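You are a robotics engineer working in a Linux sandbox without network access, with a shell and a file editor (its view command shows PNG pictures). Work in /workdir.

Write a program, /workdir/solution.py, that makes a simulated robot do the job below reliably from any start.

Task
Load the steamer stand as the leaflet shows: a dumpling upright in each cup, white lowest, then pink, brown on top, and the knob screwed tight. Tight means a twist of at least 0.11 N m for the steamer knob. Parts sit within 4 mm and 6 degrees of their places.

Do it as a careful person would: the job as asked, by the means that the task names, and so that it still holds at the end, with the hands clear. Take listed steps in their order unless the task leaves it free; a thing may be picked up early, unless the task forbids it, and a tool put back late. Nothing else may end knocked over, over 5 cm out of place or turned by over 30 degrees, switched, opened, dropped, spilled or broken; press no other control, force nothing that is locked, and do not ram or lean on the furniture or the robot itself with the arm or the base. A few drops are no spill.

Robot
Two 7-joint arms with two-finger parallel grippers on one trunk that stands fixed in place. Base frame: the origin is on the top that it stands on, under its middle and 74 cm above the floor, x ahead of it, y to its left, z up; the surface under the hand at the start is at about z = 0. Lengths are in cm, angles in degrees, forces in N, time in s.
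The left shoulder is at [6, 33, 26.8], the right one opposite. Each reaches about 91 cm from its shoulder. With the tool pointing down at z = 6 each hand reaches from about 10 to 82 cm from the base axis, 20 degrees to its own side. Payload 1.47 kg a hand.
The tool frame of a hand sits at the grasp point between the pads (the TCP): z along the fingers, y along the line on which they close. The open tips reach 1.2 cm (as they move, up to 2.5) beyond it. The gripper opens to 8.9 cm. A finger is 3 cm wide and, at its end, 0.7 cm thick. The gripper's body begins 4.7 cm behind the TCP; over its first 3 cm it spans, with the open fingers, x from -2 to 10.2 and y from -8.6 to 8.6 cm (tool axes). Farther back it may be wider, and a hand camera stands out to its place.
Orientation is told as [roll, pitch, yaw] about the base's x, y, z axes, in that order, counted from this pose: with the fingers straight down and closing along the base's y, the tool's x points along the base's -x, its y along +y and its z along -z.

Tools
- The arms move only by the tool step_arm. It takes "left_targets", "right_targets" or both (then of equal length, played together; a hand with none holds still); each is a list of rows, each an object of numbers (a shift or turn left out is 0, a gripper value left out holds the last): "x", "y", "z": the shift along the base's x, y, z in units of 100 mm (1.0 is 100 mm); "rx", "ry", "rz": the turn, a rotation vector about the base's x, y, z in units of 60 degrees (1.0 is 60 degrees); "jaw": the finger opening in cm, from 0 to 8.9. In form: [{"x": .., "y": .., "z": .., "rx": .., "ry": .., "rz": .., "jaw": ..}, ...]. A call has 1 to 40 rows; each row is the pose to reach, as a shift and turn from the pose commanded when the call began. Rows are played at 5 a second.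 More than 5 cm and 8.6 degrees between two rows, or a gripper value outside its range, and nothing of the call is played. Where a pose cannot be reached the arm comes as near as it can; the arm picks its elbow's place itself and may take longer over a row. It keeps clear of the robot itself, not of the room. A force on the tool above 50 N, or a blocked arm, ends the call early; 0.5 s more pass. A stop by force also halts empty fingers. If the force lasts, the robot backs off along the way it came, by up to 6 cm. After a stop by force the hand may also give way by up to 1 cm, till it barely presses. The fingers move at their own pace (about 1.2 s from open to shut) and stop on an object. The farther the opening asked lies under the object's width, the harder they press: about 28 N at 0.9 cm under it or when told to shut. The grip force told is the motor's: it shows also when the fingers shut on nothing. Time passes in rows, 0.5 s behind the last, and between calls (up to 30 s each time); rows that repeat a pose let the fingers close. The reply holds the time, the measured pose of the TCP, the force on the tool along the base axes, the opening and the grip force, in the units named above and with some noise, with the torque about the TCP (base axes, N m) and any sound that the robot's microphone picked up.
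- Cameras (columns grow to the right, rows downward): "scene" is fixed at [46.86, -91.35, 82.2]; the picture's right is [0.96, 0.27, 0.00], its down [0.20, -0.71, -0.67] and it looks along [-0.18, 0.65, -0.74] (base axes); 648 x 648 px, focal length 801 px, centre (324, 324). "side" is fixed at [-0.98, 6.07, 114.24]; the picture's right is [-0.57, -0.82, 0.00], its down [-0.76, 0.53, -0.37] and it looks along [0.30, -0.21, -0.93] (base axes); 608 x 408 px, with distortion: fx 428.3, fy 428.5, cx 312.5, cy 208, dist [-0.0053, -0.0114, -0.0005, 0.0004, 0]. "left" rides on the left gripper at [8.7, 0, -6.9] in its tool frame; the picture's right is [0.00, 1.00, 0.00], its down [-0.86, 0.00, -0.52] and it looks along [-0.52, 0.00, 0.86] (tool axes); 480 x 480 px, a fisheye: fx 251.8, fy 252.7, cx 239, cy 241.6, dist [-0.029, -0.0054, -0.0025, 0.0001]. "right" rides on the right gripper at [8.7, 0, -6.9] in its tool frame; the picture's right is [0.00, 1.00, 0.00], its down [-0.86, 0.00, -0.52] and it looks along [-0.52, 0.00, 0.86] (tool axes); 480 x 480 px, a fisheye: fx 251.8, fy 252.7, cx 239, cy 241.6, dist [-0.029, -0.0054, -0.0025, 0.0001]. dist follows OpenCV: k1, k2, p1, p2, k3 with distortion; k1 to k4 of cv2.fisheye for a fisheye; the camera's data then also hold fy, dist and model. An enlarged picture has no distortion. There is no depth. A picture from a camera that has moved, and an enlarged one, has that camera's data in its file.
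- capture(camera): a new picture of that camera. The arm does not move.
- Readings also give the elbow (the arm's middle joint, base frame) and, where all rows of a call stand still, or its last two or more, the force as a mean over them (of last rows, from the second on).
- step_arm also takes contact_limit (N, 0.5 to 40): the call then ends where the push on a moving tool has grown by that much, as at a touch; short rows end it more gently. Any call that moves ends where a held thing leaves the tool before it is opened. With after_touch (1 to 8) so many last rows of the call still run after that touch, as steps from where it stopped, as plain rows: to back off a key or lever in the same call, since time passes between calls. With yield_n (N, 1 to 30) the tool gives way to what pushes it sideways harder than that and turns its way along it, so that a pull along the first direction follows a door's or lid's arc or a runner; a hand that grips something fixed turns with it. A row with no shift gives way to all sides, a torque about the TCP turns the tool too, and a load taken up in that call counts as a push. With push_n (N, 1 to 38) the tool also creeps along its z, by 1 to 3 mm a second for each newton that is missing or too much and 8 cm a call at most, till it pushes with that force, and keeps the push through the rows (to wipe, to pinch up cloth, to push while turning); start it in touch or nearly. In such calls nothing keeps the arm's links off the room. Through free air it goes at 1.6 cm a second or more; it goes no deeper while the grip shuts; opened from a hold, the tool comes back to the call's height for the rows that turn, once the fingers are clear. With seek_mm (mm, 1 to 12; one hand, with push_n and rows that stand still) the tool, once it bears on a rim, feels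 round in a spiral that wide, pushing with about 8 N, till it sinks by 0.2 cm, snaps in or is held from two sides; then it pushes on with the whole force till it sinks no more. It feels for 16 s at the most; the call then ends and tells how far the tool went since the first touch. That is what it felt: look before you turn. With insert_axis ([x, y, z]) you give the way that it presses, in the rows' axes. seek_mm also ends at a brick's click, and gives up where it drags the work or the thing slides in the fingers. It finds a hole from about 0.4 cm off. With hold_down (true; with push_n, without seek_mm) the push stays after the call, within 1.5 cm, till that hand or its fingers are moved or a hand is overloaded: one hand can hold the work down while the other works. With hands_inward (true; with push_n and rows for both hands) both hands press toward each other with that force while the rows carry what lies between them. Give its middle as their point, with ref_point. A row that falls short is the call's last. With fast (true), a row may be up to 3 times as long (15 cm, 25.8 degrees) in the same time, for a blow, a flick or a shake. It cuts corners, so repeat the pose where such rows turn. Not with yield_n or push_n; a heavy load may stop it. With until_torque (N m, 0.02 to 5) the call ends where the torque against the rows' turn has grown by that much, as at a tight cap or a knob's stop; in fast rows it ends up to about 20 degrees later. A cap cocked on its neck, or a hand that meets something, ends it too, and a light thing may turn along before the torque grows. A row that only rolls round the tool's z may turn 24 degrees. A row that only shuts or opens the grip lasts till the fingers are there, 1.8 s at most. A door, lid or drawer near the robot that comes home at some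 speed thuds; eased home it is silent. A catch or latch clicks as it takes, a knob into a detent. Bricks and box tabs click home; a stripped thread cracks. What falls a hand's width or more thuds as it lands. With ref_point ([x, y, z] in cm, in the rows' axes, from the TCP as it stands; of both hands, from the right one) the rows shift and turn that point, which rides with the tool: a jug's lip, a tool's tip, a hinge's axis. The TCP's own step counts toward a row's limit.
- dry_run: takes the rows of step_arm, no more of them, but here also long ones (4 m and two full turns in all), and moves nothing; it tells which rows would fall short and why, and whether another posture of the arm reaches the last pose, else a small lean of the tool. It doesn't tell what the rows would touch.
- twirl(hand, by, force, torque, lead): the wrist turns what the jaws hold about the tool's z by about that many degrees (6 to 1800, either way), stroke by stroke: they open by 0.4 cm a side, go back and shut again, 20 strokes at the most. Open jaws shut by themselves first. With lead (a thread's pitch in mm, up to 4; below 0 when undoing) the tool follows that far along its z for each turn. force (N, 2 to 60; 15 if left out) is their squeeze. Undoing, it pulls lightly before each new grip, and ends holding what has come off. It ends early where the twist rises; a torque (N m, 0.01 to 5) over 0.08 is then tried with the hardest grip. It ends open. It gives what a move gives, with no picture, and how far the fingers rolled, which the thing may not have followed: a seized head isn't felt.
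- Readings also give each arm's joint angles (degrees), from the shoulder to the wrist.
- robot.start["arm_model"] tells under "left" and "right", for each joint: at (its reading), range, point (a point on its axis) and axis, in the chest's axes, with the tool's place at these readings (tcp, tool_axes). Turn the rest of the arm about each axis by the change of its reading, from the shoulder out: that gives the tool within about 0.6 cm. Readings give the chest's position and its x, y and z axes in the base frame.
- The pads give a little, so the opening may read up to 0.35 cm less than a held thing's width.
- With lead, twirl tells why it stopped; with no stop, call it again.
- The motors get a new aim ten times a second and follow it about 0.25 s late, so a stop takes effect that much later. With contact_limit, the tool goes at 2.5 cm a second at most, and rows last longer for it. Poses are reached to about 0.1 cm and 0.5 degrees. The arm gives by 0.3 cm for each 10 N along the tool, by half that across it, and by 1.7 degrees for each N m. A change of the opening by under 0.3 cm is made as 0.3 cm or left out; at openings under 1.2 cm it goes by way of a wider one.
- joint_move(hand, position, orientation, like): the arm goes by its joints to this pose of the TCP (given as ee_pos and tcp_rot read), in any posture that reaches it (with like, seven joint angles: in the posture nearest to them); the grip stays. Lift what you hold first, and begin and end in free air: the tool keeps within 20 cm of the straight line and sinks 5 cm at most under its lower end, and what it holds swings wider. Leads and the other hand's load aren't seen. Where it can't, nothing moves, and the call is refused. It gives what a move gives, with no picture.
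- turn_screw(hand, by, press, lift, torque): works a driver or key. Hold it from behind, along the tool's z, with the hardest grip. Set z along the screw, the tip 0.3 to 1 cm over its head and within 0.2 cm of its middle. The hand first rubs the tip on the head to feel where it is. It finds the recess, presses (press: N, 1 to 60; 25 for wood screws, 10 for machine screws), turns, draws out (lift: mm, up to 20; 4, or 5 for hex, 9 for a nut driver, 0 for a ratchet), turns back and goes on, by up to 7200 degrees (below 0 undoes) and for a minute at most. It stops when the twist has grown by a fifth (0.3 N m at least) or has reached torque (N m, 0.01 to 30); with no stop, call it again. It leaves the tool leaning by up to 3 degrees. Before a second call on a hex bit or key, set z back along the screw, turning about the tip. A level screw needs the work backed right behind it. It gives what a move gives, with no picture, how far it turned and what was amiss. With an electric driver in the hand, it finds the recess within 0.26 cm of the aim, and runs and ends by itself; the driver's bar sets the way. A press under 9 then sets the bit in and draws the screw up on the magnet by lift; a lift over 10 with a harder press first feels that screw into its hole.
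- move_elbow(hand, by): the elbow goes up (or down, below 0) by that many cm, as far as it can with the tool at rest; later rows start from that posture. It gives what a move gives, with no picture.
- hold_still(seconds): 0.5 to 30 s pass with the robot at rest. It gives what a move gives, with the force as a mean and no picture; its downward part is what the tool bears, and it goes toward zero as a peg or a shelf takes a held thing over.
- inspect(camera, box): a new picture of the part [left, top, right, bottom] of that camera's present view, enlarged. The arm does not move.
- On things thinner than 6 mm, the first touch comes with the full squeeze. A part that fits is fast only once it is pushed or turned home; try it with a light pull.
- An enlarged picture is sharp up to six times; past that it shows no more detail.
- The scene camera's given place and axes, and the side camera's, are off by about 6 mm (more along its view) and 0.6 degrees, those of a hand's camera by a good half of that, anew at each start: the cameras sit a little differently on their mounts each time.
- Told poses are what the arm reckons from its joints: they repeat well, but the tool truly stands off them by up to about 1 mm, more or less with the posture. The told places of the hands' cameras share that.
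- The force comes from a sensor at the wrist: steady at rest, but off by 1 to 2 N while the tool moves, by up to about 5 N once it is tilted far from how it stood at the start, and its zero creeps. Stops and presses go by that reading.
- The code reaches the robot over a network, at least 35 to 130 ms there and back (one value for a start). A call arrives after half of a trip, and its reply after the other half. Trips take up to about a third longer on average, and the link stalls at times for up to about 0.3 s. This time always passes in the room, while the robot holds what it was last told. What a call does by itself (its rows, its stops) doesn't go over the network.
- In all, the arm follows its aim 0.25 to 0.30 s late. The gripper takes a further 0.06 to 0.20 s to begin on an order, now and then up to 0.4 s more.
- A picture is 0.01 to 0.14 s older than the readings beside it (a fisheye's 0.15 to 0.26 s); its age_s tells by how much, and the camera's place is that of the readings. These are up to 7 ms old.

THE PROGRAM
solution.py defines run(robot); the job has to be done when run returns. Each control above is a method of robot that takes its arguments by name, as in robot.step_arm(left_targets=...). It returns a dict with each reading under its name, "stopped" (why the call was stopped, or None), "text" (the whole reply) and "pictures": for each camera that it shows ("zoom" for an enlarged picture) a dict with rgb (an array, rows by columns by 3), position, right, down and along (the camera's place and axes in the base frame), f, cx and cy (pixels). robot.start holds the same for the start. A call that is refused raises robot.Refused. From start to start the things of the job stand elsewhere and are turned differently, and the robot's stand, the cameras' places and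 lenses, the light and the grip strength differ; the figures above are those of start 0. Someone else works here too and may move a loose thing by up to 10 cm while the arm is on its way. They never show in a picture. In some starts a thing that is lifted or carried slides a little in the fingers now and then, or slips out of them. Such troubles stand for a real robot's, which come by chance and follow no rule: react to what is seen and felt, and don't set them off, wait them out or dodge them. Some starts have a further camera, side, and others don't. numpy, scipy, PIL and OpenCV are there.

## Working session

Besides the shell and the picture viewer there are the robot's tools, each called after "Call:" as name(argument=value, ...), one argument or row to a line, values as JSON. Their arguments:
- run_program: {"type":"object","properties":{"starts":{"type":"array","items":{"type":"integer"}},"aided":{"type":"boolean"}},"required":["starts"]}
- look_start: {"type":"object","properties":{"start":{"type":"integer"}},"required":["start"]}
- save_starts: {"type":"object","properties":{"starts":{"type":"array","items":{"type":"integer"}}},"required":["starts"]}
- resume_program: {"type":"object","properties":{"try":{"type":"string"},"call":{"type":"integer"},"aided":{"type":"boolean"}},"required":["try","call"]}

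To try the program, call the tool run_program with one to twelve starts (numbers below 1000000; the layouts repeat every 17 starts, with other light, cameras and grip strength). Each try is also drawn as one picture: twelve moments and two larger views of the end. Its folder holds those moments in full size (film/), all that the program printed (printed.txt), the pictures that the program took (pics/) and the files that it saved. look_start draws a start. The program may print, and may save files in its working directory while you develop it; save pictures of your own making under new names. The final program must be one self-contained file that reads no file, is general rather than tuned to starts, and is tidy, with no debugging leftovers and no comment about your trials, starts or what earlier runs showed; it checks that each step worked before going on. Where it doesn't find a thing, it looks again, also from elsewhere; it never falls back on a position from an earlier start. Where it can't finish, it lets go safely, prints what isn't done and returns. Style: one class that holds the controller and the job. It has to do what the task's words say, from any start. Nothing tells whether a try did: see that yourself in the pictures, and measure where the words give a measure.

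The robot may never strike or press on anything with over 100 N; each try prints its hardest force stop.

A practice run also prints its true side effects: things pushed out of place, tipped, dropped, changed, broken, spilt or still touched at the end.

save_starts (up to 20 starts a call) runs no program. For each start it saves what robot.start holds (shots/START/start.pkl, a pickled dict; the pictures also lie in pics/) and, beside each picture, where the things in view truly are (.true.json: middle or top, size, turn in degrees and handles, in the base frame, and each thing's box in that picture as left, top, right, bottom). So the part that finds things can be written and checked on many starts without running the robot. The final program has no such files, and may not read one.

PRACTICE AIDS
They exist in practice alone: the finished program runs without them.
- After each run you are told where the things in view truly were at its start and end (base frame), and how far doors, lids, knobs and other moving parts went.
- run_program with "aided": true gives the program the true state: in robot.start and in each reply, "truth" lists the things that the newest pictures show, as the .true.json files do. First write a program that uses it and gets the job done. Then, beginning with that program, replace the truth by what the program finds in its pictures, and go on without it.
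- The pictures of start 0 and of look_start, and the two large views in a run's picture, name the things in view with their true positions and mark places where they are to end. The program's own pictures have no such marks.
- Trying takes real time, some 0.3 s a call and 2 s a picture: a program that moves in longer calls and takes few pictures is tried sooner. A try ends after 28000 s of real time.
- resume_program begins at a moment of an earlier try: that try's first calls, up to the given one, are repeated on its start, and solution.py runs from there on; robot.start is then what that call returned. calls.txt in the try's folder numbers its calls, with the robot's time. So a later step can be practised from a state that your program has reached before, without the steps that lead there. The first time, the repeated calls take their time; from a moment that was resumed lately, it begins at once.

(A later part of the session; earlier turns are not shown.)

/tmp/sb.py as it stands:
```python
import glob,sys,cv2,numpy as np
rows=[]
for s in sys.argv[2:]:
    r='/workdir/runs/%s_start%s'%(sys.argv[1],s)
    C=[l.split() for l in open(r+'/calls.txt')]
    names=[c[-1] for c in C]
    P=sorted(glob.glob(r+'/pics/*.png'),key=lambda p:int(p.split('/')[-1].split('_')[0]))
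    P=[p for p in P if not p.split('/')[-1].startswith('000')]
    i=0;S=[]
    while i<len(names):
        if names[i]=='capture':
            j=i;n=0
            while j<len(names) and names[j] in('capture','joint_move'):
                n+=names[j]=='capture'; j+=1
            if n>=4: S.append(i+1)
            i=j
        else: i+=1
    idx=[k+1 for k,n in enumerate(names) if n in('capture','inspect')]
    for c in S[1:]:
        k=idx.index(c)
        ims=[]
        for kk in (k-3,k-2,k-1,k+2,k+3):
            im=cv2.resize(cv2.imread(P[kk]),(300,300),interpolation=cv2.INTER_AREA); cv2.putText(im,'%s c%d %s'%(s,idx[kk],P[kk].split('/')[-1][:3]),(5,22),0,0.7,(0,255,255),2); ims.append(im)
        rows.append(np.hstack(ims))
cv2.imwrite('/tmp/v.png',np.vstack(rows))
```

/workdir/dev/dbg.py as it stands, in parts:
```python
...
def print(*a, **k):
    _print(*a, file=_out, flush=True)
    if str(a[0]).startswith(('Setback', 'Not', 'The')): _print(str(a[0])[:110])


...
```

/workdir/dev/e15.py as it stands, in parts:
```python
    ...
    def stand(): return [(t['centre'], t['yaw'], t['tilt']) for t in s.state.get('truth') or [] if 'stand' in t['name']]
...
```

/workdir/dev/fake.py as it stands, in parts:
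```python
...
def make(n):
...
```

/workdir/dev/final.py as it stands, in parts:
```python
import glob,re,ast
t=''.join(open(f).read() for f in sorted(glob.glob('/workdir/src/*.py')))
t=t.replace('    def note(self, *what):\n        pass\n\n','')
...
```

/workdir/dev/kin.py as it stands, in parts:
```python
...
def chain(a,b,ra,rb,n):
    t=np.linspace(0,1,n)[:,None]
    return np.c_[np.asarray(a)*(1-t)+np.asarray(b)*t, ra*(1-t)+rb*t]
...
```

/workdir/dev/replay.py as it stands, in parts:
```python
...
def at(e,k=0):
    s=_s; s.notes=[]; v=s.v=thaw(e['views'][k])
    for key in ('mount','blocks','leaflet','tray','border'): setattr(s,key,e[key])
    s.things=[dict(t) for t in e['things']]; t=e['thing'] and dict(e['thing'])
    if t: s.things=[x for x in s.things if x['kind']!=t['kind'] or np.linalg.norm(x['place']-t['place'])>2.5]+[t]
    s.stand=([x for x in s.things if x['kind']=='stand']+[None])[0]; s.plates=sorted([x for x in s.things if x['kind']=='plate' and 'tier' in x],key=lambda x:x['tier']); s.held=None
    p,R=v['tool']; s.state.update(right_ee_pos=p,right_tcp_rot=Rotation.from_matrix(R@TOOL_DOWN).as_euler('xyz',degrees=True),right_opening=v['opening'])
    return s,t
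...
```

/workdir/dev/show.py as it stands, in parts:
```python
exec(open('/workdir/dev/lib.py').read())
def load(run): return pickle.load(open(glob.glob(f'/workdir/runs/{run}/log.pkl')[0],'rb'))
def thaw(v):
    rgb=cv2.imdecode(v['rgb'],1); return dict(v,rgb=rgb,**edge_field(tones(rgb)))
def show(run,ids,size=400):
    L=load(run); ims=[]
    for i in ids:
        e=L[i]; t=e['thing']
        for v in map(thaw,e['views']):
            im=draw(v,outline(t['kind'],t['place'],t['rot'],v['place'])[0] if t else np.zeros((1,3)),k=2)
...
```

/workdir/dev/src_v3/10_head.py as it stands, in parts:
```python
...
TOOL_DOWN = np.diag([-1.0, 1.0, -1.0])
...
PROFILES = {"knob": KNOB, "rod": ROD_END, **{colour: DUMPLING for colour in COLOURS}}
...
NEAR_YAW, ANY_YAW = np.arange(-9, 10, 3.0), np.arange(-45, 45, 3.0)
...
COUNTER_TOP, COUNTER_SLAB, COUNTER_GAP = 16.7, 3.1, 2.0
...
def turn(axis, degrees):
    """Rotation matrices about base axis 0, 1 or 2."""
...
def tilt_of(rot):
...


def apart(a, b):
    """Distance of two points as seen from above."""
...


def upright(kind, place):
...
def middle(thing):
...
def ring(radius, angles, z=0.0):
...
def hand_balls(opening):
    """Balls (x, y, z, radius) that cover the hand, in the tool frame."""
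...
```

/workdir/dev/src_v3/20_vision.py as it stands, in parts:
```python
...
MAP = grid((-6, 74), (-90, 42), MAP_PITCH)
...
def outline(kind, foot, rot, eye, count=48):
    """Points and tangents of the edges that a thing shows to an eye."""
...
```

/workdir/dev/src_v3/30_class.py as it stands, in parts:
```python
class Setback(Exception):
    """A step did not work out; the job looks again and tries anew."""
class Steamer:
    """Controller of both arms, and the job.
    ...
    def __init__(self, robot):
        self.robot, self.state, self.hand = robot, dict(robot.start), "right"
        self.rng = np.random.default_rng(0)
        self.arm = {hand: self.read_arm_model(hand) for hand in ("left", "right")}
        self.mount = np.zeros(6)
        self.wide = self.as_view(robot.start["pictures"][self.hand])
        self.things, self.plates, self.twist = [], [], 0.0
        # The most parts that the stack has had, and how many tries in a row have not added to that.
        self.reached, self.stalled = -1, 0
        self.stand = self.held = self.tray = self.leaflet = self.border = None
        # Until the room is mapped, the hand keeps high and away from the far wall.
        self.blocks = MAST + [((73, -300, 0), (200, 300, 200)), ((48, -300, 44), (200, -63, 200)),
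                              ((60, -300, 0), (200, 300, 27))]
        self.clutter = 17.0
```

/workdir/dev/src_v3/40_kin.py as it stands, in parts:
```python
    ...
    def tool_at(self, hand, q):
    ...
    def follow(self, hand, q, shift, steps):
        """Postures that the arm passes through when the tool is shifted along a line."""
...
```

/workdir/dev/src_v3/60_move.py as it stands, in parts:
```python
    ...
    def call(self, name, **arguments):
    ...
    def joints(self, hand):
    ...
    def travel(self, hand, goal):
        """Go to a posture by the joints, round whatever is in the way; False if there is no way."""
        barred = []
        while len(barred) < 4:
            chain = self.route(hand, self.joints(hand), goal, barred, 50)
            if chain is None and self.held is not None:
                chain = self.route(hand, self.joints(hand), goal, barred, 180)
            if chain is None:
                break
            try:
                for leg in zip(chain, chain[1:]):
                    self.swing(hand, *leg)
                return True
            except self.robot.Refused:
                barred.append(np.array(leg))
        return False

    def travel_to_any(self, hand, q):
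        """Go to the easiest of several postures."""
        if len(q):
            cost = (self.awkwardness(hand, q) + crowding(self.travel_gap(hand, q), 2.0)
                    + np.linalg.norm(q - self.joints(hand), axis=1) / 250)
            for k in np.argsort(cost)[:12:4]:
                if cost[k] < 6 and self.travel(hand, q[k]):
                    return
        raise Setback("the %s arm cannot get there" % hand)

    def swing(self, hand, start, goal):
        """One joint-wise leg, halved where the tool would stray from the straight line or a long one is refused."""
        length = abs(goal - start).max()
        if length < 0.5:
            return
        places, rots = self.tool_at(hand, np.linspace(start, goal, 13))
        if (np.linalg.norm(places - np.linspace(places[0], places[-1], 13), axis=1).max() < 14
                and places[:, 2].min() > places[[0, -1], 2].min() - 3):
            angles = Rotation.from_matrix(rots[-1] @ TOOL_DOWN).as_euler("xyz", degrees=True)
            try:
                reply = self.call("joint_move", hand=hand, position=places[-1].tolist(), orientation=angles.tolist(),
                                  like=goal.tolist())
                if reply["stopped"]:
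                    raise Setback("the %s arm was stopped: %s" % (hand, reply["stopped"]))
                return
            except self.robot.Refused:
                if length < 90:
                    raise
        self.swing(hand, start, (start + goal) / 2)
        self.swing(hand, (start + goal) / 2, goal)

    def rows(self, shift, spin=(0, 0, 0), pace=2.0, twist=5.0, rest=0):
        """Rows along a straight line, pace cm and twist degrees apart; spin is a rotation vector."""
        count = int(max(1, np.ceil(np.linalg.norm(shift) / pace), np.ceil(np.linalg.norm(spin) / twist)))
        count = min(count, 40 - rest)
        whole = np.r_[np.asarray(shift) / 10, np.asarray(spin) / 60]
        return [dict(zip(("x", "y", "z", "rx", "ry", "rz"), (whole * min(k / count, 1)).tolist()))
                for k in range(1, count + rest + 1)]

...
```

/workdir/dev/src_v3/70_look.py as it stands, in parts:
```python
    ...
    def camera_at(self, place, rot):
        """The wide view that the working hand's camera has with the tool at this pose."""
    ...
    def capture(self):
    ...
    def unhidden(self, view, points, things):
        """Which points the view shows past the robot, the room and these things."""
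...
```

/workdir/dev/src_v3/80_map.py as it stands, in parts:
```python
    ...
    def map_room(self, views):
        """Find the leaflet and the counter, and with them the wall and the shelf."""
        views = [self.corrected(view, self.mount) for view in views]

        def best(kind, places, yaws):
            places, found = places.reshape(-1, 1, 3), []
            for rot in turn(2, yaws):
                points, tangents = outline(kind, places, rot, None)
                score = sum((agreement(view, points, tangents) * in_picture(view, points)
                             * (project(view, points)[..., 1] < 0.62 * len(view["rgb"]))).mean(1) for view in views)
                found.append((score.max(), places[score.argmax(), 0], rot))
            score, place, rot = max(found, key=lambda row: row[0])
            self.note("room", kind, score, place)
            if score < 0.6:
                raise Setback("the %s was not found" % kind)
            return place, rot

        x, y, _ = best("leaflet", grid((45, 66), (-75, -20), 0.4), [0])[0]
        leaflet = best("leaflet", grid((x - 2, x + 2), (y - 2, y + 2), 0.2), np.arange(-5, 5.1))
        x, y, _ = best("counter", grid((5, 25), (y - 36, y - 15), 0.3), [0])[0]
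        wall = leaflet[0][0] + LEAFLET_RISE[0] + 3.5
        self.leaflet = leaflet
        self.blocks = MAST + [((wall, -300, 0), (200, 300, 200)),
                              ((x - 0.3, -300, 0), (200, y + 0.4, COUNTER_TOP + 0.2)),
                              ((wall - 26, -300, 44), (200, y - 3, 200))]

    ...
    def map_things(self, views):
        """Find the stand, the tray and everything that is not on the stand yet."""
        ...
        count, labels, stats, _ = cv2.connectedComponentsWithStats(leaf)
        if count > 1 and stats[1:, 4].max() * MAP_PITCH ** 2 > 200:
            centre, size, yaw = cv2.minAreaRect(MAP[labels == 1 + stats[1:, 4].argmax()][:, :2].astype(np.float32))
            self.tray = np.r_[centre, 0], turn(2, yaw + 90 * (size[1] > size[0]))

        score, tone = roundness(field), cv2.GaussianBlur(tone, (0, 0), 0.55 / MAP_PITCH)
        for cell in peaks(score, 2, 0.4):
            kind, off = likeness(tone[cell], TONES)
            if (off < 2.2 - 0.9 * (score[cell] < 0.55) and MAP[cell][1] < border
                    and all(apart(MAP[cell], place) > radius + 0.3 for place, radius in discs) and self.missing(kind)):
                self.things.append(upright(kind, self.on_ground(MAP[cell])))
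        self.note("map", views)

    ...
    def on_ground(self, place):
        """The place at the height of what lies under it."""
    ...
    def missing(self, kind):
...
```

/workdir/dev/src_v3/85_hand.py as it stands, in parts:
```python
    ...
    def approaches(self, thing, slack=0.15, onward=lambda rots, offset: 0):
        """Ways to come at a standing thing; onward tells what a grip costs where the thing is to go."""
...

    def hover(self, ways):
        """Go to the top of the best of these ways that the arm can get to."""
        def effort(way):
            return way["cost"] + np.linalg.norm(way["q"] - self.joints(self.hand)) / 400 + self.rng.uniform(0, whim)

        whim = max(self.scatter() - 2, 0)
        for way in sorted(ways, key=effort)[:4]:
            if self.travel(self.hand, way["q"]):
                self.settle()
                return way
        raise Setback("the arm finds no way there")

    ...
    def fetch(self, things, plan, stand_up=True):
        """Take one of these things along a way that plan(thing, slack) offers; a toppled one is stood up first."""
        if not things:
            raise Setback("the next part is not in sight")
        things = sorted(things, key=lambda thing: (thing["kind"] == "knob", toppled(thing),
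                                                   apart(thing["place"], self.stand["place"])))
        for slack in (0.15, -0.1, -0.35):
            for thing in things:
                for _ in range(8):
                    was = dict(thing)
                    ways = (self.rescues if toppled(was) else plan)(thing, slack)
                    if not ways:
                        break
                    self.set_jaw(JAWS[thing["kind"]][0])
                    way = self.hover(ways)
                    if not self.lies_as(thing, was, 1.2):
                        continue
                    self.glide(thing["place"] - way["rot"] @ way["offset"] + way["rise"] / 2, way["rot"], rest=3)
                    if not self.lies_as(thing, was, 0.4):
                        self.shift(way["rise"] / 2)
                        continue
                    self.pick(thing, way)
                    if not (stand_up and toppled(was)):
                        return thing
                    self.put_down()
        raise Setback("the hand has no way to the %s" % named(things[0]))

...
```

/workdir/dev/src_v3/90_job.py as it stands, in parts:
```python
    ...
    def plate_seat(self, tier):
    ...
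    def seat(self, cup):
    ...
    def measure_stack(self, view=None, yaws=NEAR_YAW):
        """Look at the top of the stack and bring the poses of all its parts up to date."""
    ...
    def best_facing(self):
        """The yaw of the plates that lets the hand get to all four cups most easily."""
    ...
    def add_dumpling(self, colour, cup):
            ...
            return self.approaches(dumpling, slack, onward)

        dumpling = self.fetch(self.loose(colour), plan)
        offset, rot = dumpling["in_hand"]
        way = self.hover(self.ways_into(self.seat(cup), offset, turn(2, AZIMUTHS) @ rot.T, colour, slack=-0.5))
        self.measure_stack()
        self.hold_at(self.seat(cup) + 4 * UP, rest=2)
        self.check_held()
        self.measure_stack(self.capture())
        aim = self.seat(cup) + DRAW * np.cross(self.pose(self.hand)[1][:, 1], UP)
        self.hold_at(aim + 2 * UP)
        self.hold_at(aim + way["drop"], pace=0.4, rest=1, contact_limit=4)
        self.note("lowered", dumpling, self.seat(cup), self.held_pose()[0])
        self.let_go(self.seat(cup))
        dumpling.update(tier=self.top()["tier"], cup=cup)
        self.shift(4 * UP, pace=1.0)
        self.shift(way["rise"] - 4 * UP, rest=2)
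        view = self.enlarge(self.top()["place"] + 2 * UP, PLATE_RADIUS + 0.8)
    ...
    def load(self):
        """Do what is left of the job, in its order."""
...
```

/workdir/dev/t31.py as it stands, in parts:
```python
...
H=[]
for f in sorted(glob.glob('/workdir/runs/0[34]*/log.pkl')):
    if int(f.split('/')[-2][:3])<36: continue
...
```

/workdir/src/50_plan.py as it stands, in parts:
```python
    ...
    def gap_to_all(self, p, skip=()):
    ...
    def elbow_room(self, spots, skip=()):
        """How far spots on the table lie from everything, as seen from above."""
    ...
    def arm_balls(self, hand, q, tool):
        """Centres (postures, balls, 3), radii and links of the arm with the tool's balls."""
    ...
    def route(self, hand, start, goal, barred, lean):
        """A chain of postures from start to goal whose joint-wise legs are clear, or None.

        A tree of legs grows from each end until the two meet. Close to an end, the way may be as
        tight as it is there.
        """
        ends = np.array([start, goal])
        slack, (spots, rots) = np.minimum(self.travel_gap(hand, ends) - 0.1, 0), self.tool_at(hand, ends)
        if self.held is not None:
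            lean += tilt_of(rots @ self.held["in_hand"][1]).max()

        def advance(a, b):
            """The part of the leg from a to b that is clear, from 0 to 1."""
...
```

```bash
cd /workdir; ls runs/*/log.pkl | wc -l; ls runs/*/log.pkl | tr '\n' ' ' | sed 's/runs\///g; s/\/log.pkl//g; s/_start/:/g'; cat > dev/t39.py <<'EOF'
exec(open('/workdir/dev/replay.py').read())
from multiprocessing import Pool
def one(f):
    out=[]; n=0
    try: L=pickle.load(open(f,'rb'))
    except Exception: return f,0,out
    for i,e in enumerate(L):
        if e['what']!='map' or 'border' not in e or len(e['views'])<5: continue
        if e['border'] is None and not e['mount'].any(): continue
        s,_=at(e); views=[thaw(v) for v in e['views']]; before=[dict(t) for t in s.things]
        if s.stand is None: continue
        s.missing=lambda k: k in PROFILES or Steamer.missing(s,k)
        try: s.map_things(views)
        except Setback: continue
        n+=1
        for t in s.things:
            if t['kind'] in PROFILES and 'tier' not in t:
                known=any(apart(t['place'],b['place'])<1.5 for b in before)
                real=[apart(x['centre'],t['place']) for x in e['truth'] or []]
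                if not known: out.append((i,t['kind'],t['place'][:2].round(0).tolist(),'end %.0f'%e['blocks'][3][1][1],'real %.1f'%min(real,default=99)))
    return f,n,out
if __name__=='__main__':
    F=sorted(glob.glob('runs/*/log.pkl'))[::-1][:70]; N=0
    with Pool(2) as P:
        for f,n,out in P.imap(one,F):
            N+=n
            if out: print(f,n,out,flush=True)
    print(N)
EOF
time timeout 570 python dev/t39.py
```

```text
67
009:0 010:0 011:0 012:1 018:0 018:12 018:3 024:0 024:3 024:8 030:0 031:0 032:0 033:18 033:21 033:22 033:24 033:25 033:26 033:27 033:28 033:30 033:31 033:32 033:33 036:0 036:2 036:3 037:34 037:35 037:36 037:37 037:38 037:39 037:40 037:41 038:34 038:35 039:36 039:37 039:38 039:39 039:40 039:41 039:42 039:43 039:44 039:45 040:1 040:10 040:2 040:3 040:5 040:6 040:9 041:44 041:46 041:47 041:48 041:49 041:50 042:50 043:50 044:50 045:50 046:49 059:83 runs/041_start50/log.pkl 13 [(50, 'white', [-4.0, -86.0], 'end -80', 'real 28.3')]
runs/041_start47/log.pkl 9 [(1, 'white', [7.0, -78.0], 'end -59', 'real 34.3')]
runs/041_start44/log.pkl 5 [(56, 'white', [6.0, -81.0], 'end -65', 'real 40.2')]
runs/040_start6/log.pkl 1 [(1, 'white', [6.0, -78.0], 'end -60', 'real 36.9')]
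runs/039_start42/log.pkl 1 [(1, 'white', [10.0, -83.0], 'end -80', 'real 18.8')]
runs/039_start40/log.pkl 2 [(1, 'white', [7.0, -79.0], 'end -60', 'real 37.1')]
runs/039_start38/log.pkl 1 [(1, 'white', [6.0, -82.0], 'end -70', 'real 18.6')]
runs/038_start34/log.pkl 7 [(177, 'white', [8.0, -70.0], 'end -60', 'real 55.6'), (177, 'white', [8.0, -78.0], 'end -60', 'real 63.4')]
runs/037_start38/log.pkl 1 [(1, 'white', [6.0, -82.0], 'end -70', 'real 18.6')]
runs/036_start0/log.pkl 2 [(23, 'white', [7.0, -78.0], 'end -60', 'real 32.3')]
runs/033_start30/log.pkl 4 [(1, 'white', [7.0, -78.0], 'end -59', 'real 34.5'), (51, 'white', [7.0, -78.0], 'end -59', 'real 34.8')]
runs/033_start28/log.pkl 6 [(15, 'white', [12.0, -45.0], 'end -75', 'real 3.6'), (41, 'white', [8.0, -85.0], 'end -75', 'real 27.5')]
runs/033_start27/log.pkl 4 [(1, 'white', [7.0, -80.0], 'end -65', 'real 35.9'), (6, 'white', [7.0, -80.0], 'end -65', 'real 35.5'), (36, 'white', [5.0, -84.0], 'end -65', 'real 39.9')]
runs/033_start22/log.pkl 10 [(1, 'white', [6.0, -79.0], 'end -60', 'real 33.0'), (18, 'white', [6.0, -79.0], 'end -60', 'real 33.0'), (100, 'white', [6.0, -76.0], 'end -60', 'real 30.8'), (112, 'white', [6.0, -77.0], 'end -60', 'real 31.4'), (117, 'white', [7.0, -70.0], 'end -60', 'real 27.0'), (117, 'white', [4.0, -75.0], 'end -60', 'real 32.1'), (117, 'white', [9.0, -66.0], 'end -60', 'real 23.5'), (117, 'white', [-3.0, -68.0], 'end -60', 'real 35.0'), (118, 'white', [6.0, -80.0], 'end -60', 'real 33.7')]
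runs/033_start18/log.pkl 10 [(268, 'white', [7.0, -79.0], 'end -80', 'real 43.3')]
217
real	3m25.015s
user	6m29.757s
sys	0m6.960s
```

```bash
cd /workdir; python - <<'EOF'
def sub(p,a,b):
    p='/workdir/src/'+p; s=open(p).read(); assert s.count(a)==1,(p,a,s.count(a)); open(p,'w').write(s.replace(a,b))
# table end
sub('80_map.py','''        self.leaflet = leaflet
''','''        self.leaflet, self.table_end = leaflet, y + COUNTER_GAP
''')
sub('80_map.py','''"""Find the leaflet and the counter, and with them the wall and the shelf."""''','''"""Find the leaflet and the counter, and with them the wall, the shelf and the table's end."""''')
sub('80_map.py','''and MAP[cell][1] < border
''','''and self.table_end < MAP[cell][1] < border
''')
sub('30_class.py','self.leaflet = self.border = None','self.leaflet = self.table_end = self.border = None')
# legs
s=open('/workdir/src/60_move.py').read()
a=s.index("            try:\n                for leg in zip(chain"); b=s.index("    def travel_to_any")
s=s[:a]+'''            failed = next((leg for leg in zip(chain, chain[1:]) if not self.swing(hand, *leg)), None)
            if failed is None:
                return True
            barred.append(np.array(failed))
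        return False

'''+s[b:]
a=s.index("    def swing"); b=s.index("    def rows")
s=s[:a]+'''    def swing(self, hand, start, goal):
        """One joint-wise leg, in pieces too short for the arm to take a way of its own; False if it does not follow."""
        length, half = abs(goal - start).max(), (start + goal) / 2
        places, rots = self.tool_at(hand, np.linspace(start, goal, 9))
        if length > 40 or np.linalg.norm(places - np.linspace(places[0], places[-1], 9), axis=1).max() > 4:
            return self.swing(hand, start, half) and self.swing(hand, half, goal)
        angles = Rotation.from_matrix(rots[-1] @ TOOL_DOWN).as_euler("xyz", degrees=True)
        try:
            reply = self.call("joint_move", hand=hand, position=places[-1].tolist(), orientation=angles.tolist(),
                              like=goal.tolist())
        except self.robot.Refused:
            return False
        if reply["stopped"]:
            raise Setback("the %s arm was stopped: %s" % (hand, reply["stopped"]))
        meant, reached = self.arm_balls(hand, [goal, self.joints(hand)], hand_balls(0))[0]
        return np.linalg.norm(meant - reached, axis=1).max() < 6

'''+s[b:]
open('/workdir/src/60_move.py','w').write(s)
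sub('50_plan.py','''        A tree of legs grows from each end until the two meet. Close to an end, the way may be as
        tight as it is there.''','''        A tree of legs grows from each end, ever farther from the straight way, until the two meet.
        Close to an end, the way may be as tight as it is there.''')
# sight
sub('85_hand.py','''    def hover(self, ways):''','''    def blindness(self, thing, way):
        """Cost of a way on which something comes between the camera and the thing that it leads to."""
        low = thing["place"] - way["rot"] @ way["offset"]
        eyes = [self.camera_at(low + part * way["rise"], way["rot"])["place"] for part in (0.5, 1)]
        sight = np.linspace(eyes, [middle(thing)] * 2, 14)[:-3]
        return 6 * np.clip(1 - self.gap_to_all(sight, [thing, self.stand]).min(), 0, 3)

    def hover(self, ways):''')
sub('85_hand.py','''                    way = self.hover(ways)
                    if not self.lies_as''','''                    way = self.hover([dict(way, cost=way["cost"] + self.blindness(thing, way)) for way in ways])
                    if not self.lies_as''')
sub('90_job.py','''                    self.measure_stack(self.capture())
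                knob["place"]''','''                    self.measure_stack(self.capture(), ANY_YAW)
                knob["place"]''')
EOF
cat > dev/t40.py <<'EOF'
exec(open('/workdir/dev/t36.py').read().split("def one")[0])
def one(n):
    s=make(n); rng=np.random.default_rng(n); out=[]
    s.things=[s.stand]
    for k in range(3):
        s.plates.append(dict(upright('plate',s.plate_seat(k)),tier=k)); s.things.append(s.plates[-1])
    base=s.things
    for a in range(0,360,45):
        t=upright('brown',s.on_ground(s.stand['place']+ring(rng.uniform(11,16),a+rng.uniform(0,45)))); s.things=base+[t]
        if s.elbow_room(t['place'][None],[t])[0]<3: continue
        W=s.approaches(t)
        if not W: continue
        def seen(way):
            low=t['place']-way['rot']@way['offset']; r=[]
            for part in (.5,1):
                v=dict(s.camera_at(low+part*way['rise'],way['rot']),joints={'right':way['low']+part*(way['q']-way['low'])},opening=4.6)
                r.append(s.unhidden(v,outline('brown',t['place'],t['rot'],v['place'])[0],s.plates).mean())
            return min(r)
        w0=min(W,key=lambda w:w['cost']); t0=time.process_time(); w1=min(W,key=lambda w:w['cost']+s.blindness(t,w))
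        out.append((seen(w0),seen(w1),w0['cost'],w1['cost'],s.blindness(t,w1),time.process_time()-t0))
    return out
if __name__=='__main__':
    np.set_printoptions(precision=2)
    with Pool(2) as P: R=np.array(sum(P.map(one,range(17),1),[]))
    print(len(R)); print(R[np.argsort(R[:,0])][:16]); print(R[np.argsort(R[:,1])][:5])
EOF
python dev/t40.py
```

```text
103
[[1.   1.   0.08 0.08 0.   0.02]
 [1.   1.   0.18 0.18 0.   0.01]
 [1.   1.   2.09 2.09 0.   0.01]
 [1.   1.   2.09 2.09 0.   0.01]
 [1.   1.   0.15 0.15 0.   0.02]
 [1.   1.   0.15 0.15 0.   0.02]
 [1.   1.   0.81 0.81 0.   0.02]
 [1.   1.   1.12 1.12 0.   0.01]
 [1.   1.   0.76 0.76 0.   0.02]
 [1.   1.   0.18 0.18 0.   0.02]
 [1.   1.   0.3  0.3  0.   0.02]
 [1.   1.   0.1  0.1  0.   0.02]
 [1.   1.   0.1  0.1  0.   0.03]
 [1.   1.   4.67 4.67 0.   0.01]
 [1.   1.   2.92 2.92 0.   0.01]
 [1.   1.   6.74 6.74 0.   0.01]]
[[1.   1.   0.08 0.08 0.   0.02]
 [1.   1.   0.18 0.18 0.   0.01]
 [1.   1.   2.09 2.09 0.   0.01]
 [1.   1.   2.09 2.09 0.   0.01]
 [1.   1.   0.15 0.15 0.   0.02]]
```

```bash
cd /workdir; sed -i 's/for k in range(3):/for k in range(int(sys.argv[1])):/; s/    base=s.things/    base=s.things+[dict(upright("pink",s.seat(c)),tier=k,cup=c) for c in range(3)]/; s/\[0\],s.plates).mean/[0],base[1:]).mean/; s/range(0,360,45)/range(0,360,30)/' dev/t40.py; python dev/t40.py 2;  python dev/t40.py 1 | head -8
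```

```text
162
[[1.   1.   0.08 0.08 0.   0.03]
 [1.   1.   0.13 0.13 0.   0.02]
 [1.   1.   1.1  1.1  0.   0.01]
 [1.   1.   2.88 2.88 0.   0.01]
 [1.   1.   2.86 2.86 0.   0.01]
 [1.   1.   3.01 3.01 0.   0.01]
 [1.   1.   0.09 0.09 0.   0.03]
 [1.   1.   0.15 0.15 0.   0.03]
 [1.   1.   0.39 0.39 0.   0.02]
 [1.   1.   0.28 0.28 0.   0.02]
 [1.   1.   0.76 0.76 0.   0.03]
 [1.   1.   1.5  1.5  0.   0.02]
 [1.   1.   2.77 2.77 0.   0.01]
 [1.   1.   1.06 1.06 0.   0.02]
 [1.   1.   0.37 0.37 0.   0.02]
 [1.   1.   0.12 0.12 0.   0.03]]
[[1.   1.   0.08 0.08 0.   0.03]
 [1.   1.   0.13 0.13 0.   0.02]
 [1.   1.   1.1  1.1  0.   0.01]
 [1.   1.   2.88 2.88 0.   0.01]
 [1.   1.   2.86 2.86 0.   0.01]]
171
[[0.81 0.81 5.06 5.06 0.   0.01]
 [0.96 0.96 3.28 3.28 0.   0.01]
 [1.   1.   1.1  1.1  0.   0.01]
 [1.   1.   0.08 0.08 0.   0.04]
 [1.   1.   1.06 1.06 0.   0.02]
 [1.   1.   2.29 2.29 0.   0.02]
 [1.   1.   0.09 0.09 0.   0.04]
```

```bash
cd /workdir; cat runs/051_start87/printed.txt; python /tmp/sb.py 051 87; python - <<'EOF'
import json,numpy as np,cv2,glob
P=sorted(glob.glob('runs/051_start87/pics/*_zoom.json'),key=lambda p:int(p.split('/')[-1].split('_')[0]))
for f in P:
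    n=int(f.split('/')[-1].split('_')[0])
    if not 290<n<470: continue
    j=json.load(open(f)); h,w=cv2.imread(f[:-4]+'png').shape[:2]
    d=np.array(j['along'])+np.array(j['right'])*(w/2-j['cx'])/j['f']+np.array(j['down'])*(h/2-j['cy'])/j['f']
    p=np.array(j['position']); print(n,p.round(1), (p+d*(1.4-p[2])/d[2]).round(1),j['f'])
EOF
```

```text
Setback: the pink dumpling is not where it was.
Setback: the right arm was stopped: stopped (right hand): the force on the tool passed its limit at 66 N (the readings are from after the stop); the commanded pose is now the measured one.
Setback: the pink dumpling is not where it was.
Setback: the pink dumpling is not where it was.
Setback: the pink dumpling is not where it was.
Setback: the pink dumpling is not where it was.
Setback: the fingers met something on their way to the pink dumpling.
The steamer stand is loaded, and its knob is tightened to 0.27 N m.
292 [ 54.1 -32.2  14. ] [ 35.7 -16.7   1.4] 833.6
295 [26.1  2.4 24.2] [ 19.9 -13.5   1.4] 520.5
297 [26.   2.4 17.1] [  7.3 -20.1   1.4] 839.1
306 [25.8  2.2 24.5] [ 19.6 -14.    1.4] 515.8
311 [ 33.2 -39.8  14.3] [ 33.2 -50.1   1.4] 1081.3
313 [ 33.1 -39.9  10.9] [ 33.1 -50.5   1.4] 1271.8
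320 [ 33.1 -40.   14.4] [ 33.1 -64.7   1.4] 805.9
324 [13.  -0.3 24.4] [23.1 -9.3  1.4] 425.1
326 [13.  -0.2 17.1] [ 18.1 -28.3   1.4] 811.7
334 [13.  -0.4 24.6] [23.4 -9.6  1.4] 421.3
340 [ 20.6 -13.3  15. ] [ 12.6 -18.    1.4] 1152.2
351 [  8.9 -18.   20.6] [ 12.6 -18.2   1.4] 1158.2
376 [43.4 16.  35.2] [47.4 17.   1.4] 812.5
379 [18.8 -7.4 35.1] [ 20.  -12.7   1.4] 639.5
385 [ 20.7 -13.3  15.3] [ 12.6 -18.    1.4] 1159.7
397 [  9.1 -18.8  20.6] [ 12.7 -18.2   1.4] 1174.9
406 [ 20.5 -13.5  15.3] [ 12.4 -18.3   1.4] 1164.2
411 [  8.3 -22.5  19.4] [ 12.3 -18.2   1.4] 1290.1
417 [ 20.6 -13.5  15.3] [ 12.4 -18.2   1.4] 1164.2
419 [ 20.4 -13.5  11.8] [ 12.3 -18.3   1.4] 1316.6
439 [43.3 16.  35.2] [47.4 17.1  1.4] 811.7
442 [18.6 -6.9 35.1] [ 19.9 -12.3   1.4] 633.6
447 [ 20.7 -13.3  15.3] [ 12.6 -18.    1.4] 1164.2
449 [ 20.9 -13.6  11.8] [ 12.8 -18.3   1.4] 1316.6
```

View /tmp/v.png

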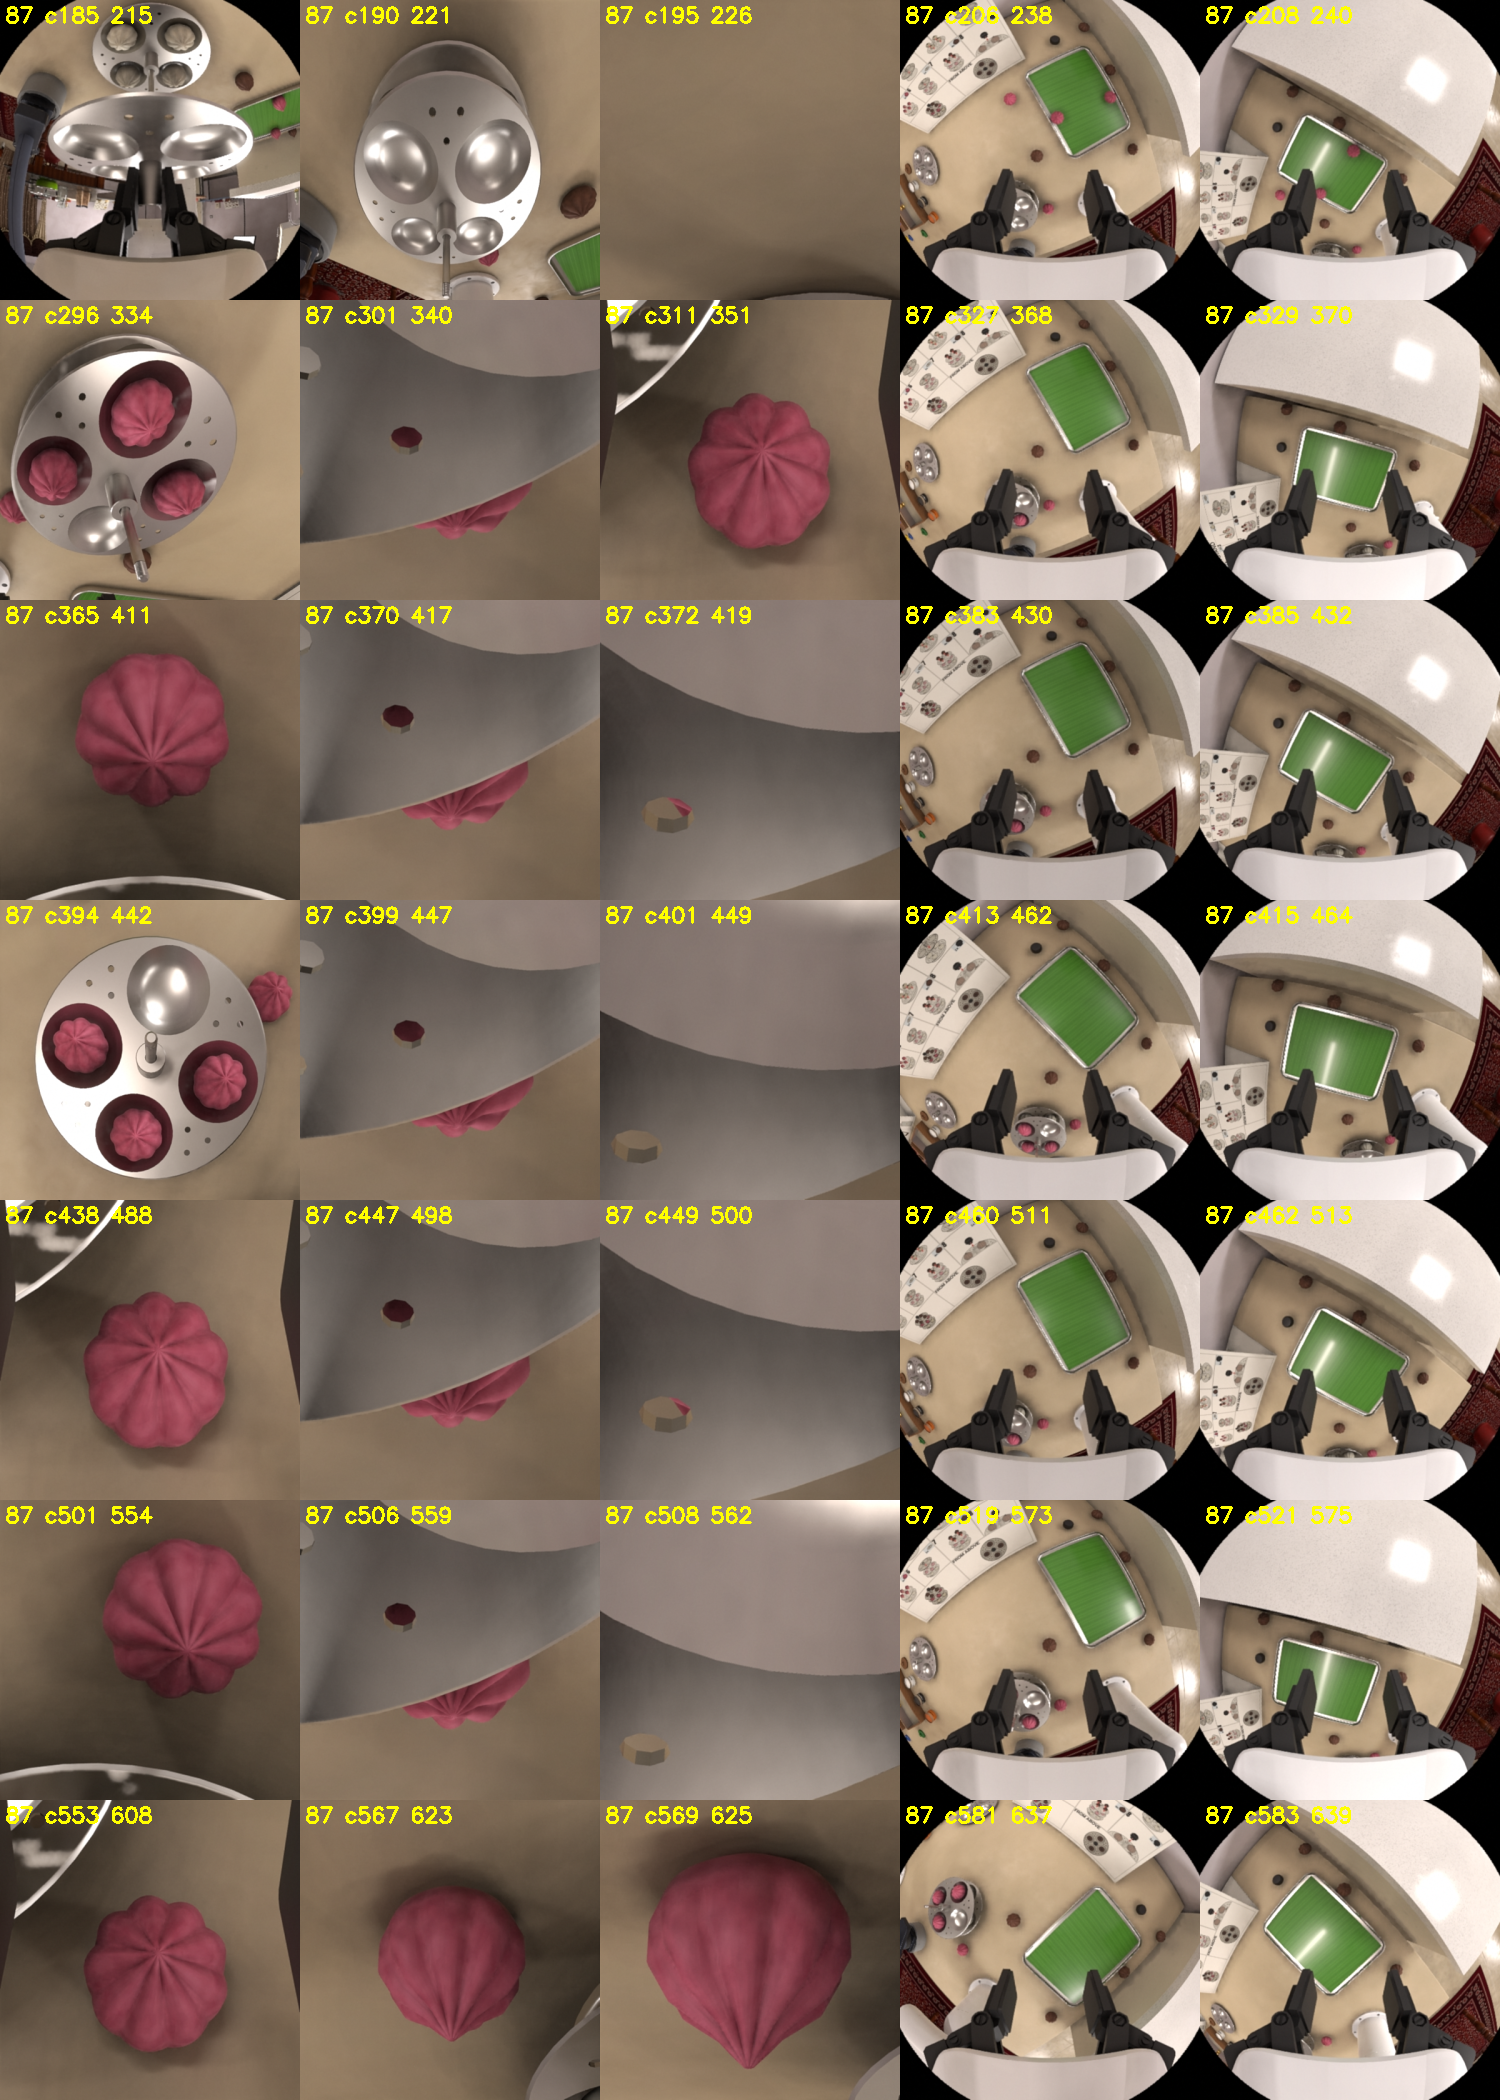

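```bash
cd /workdir; cat > dev/t41.py <<'EOF'
exec(open('/workdir/dev/t36.py').read().split("def one")[0])
np.set_printoptions(precision=1)
s=make(2); print(s.stand['place']); s.things=[s.stand]; f=s.best_facing(); print(f)
for k in range(2):
    s.plates.append(dict(kind='plate',place=s.plate_seat(k),rot=turn(2,f),tier=k)); s.things.append(s.plates[-1])
cups=sorted(range(4),key=lambda c:apart(s.seat(c),(19,-16))); print([s.seat(c) for c in cups])
s.things+=[dict(upright('pink',s.seat(c)),tier=1,cup=c) for c in cups[1:]]
t=upright('pink',np.array([12.6,-18.1,0])); s.things.append(t)
for slack in (0.15,-0.1,-0.35):
    W=s.approaches(t,slack); print('slack',slack,len(W))
    seen=set()
    for w in sorted(W,key=lambda w:w['cost']):
        eye=s.camera_at(t['place']-w['rot']@w['offset']+w['rise'],w['rot'])['place']; key=tuple(eye.round())
        if key in seen: continue
        seen.add(key); tool=hand_balls(4.6); p=tool[:,:3]@w['rot'].T+t['place']-w['rot']@w['offset']; p=p+np.linspace(0,1,15)[:,None,None]*w['rise']
        g=s.gap_to_all(p,[t])-tool[:,3]; k=np.unravel_index(g.argmin(),g.shape)
        print('  cost %.1f blind %.1f tilt %.0f'%(w['cost'],s.blindness(t,w),tilt_of(w['rot']@TOOL_DOWN)),eye,w['q'],'gap %.2f'%g.min(),tool[k[1]],p[k])
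EOF
python dev/t41.py; cat runs/051_start87/pics/623_zoom.json; echo; for f in $(ls runs/051_start87/pics/6[4-9]*_zoom.json); do echo -n "${f: -13} "; cut -c1-40 $f; echo; done
```

```text
[ 19.6 -10.2   0. ]
0
[array([ 19.6, -14.9,   6.1]), array([ 14.9, -10.2,   6.1]), array([ 24.3, -10.2,   6.1]), array([19.6, -5.5,  6.1])]
slack 0.15 0
slack -0.1 0
slack -0.35 0
{"position": [1.07, -14.52, 11.51], "right": [0.3431, 0.9392, 0.0006], "down": [0.4113, -0.1509, 0.8989], "along": [0.8445, -0.3082, -0.438], "f": 966.8, "cx": 230.7, "cy": 535.8, "age_s": 0.184}
646_zoom.json {"position": [43.25, 15.93, 35.23], "rig

649_zoom.json {"position": [19.44, -6.94, 35.17], "rig

655_zoom.json {"position": [1.35, -14.3, 11.46], "righ

657_zoom.json {"position": [1.18, -14.46, 7.95], "righ

663_zoom.json {"position": [1.29, -14.49, 11.51], "rig

667_zoom.json {"position": [31.08, -18.48, 21.75], "ri

670_zoom.json {"position": [31.11, -18.49, 14.64], "ri

678_zoom.json {"position": [30.95, -18.37, 21.79], "ri

681_zoom.json {"position": [17.41, -10.52, 35.16], "ri

688_zoom.json {"position": [47.94, 5.05, 11.95], "righ

690_zoom.json {"position": [48.05, 4.94, 8.49], "right
```

```bash
cd /workdir; cat > dev/t42.py <<'EOF'
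exec(open('/workdir/dev/t36.py').read().split("def one")[0])
def scene(n,tiers):
    s=make(n); s.things=[s.stand]
    if n==2: s.stand['place']=np.array([20.3,-9.9,0])
    for k in range(tiers):
        s.plates.append(dict(kind='plate',place=s.plate_seat(k),rot=turn(2,0),tier=k)); s.things.append(s.plates[-1])
    s.things+=[dict(upright('pink',s.seat(c)),tier=k,cup=c) for c in range(3)]
    return s
def row(a):
    n,tiers,x=a; s=scene(n,tiers); base=s.things; out=''
    for y in np.arange(8,-62,-2.):
        t=upright('pink',s.on_ground(np.array([x,y,0]))); s.things=base+[t]
        if s.elbow_room(t['place'][None],[t])[0]<2.0: out+='#'; continue
        c='X'
        for ch,f,slack in (('.',s.approaches,.15),('1',s.approaches,-.1),('r',s.rescues,.15),('3',s.approaches,-.35),('s',s.rescues,-.35)):
            if any(s.blindness(t,w)<6 for w in f(t,slack)): c=ch; break
        if c=='r' and any(s.blindness(t,w)<6 for w in s.approaches(t,-.35)): c='b'
        out+=c
    return '%3d %s'%(x,' '.join(out))
if __name__=='__main__':
    with Pool(2) as P:
        for tiers in (2,3): print('\n'.join(P.map(row,[(2,tiers,x) for x in np.arange(34,0,-2.)],1)),'\n',flush=True)
EOF
time timeout 570 python dev/t42.py
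```

```text
 34 . . . . . . . . . . . . . . . . . . . # # # . . . . . . . # # # . # #
 32 . . . . . . . . . . . . . . . . . . . # # # . . . . . . . # # # . # #
 30 . . . . . . . . . # . . . . . . . . . # # # . . . . . . . # # # . # #
 28 . . . . . . # # # # # # . . . . . . . # # # . . . . . . . # # # . # #
 26 . . . . . # # # # # # # # . . . . . . # # # . . . . . . . # # # . # #
 24 . . . . . # # # # # # # # # . . . . . # # # # # # # # # # # # # . # #
 22 . . . . . # # # # # # # # # . . . . . . # # # # # # # # # # # . . # #
 20 . . . . . # # # # # # # # # r . . . . . . . . . . . . . . . . . . # #
 18 . . . . . # # # # # # # # # r . . . . . . . . . . . . . . . . . . # #
 16 . . . . . # # # # # # # # # r . . . . . # # . . . . . . . . . . . # #
 14 . . . . . r # # # # # # # r r 1 . . # # # # # # . . . . . . . . . # #
 12 . . . . 1 r X # # # # # r . b . . # # # # # # # # . . . . . . . b # #
 10 . . # # # # # s s 1 . . . . . . . # # # # # # # # . . . . . . . . . #
  8 . . # # # # # . 1 1 . . . . . . . # # # # # # # # . . . . . . . . . .
  6 . b # # # # # s . 1 . . . . . . . # # # # # # # # . . . . . . . . . .
  4 . # # # # # # # . . . . . . . . . # # # # # # # # . . . . . . . . . .
  2 . # # # # # # # . . . . . . . . . # # # # # # # # . . . . . . . . . . 

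 34 . . . . . . . . . . . . . . . . . . . # # # . . . . . . . # # # . # #
 32 . . . . . . . . . . . . . . . . . . . # # # . . . . . . . # # # . # #
 30 . . . . . . . . . # . . . . . . . . . # # # . . . . . . . # # # . # #
 28 . . . . . . # # # # # # . . . . . . . # # # . . . . . . . # # # . # #
 26 . . . . . # # # # # # # # . . . . . . # # # . . . . . . . # # # . # #
 24 . . . . . # # # # # # # # # . . . . . # # # # # # # # # # # # # . # #
 22 . . . . . # # # # # # # # # . . . . . . # # # # # # # # # # # . . # #
 20 . . . . . # # # # # # # # # r . . . . . . . . . . . . . . . . . . # #
 18 . . . . . # # # # # # # # # r . . . . . . . . . . . . . . . . . . # #
 16 . . . . . # # # # # # # # # r . . . . . # # . . . . . . . . . . . # #
 14 . . . . . X # # # # # # # s r r . 1 # # # # # # . . . . . . . . . # #
 12 . . . . 1 r X # # # # # r . b b . # # # # # # # # . . . . . . . b # #
 10 . . # # # # # X X 1 . . . . . . 3 # # # # # # # # . . . . . . . . . #
  8 . . # # # # # X X 1 . . . . . . . # # # # # # # # . . . . . . . . . .
  6 . b # # # # # s . b . . . . . . . # # # # # # # # . . . . . . . . . .
  4 . # # # # # # # . 1 . . . . . . . # # # # # # # # . . . . . . . . . .
  2 . # # # # # # # . . . . . . . . . # # # # # # # # . . . . . . . . . . 

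real	0m34.033s
user	1m3.152s
sys	0m1.714s
```

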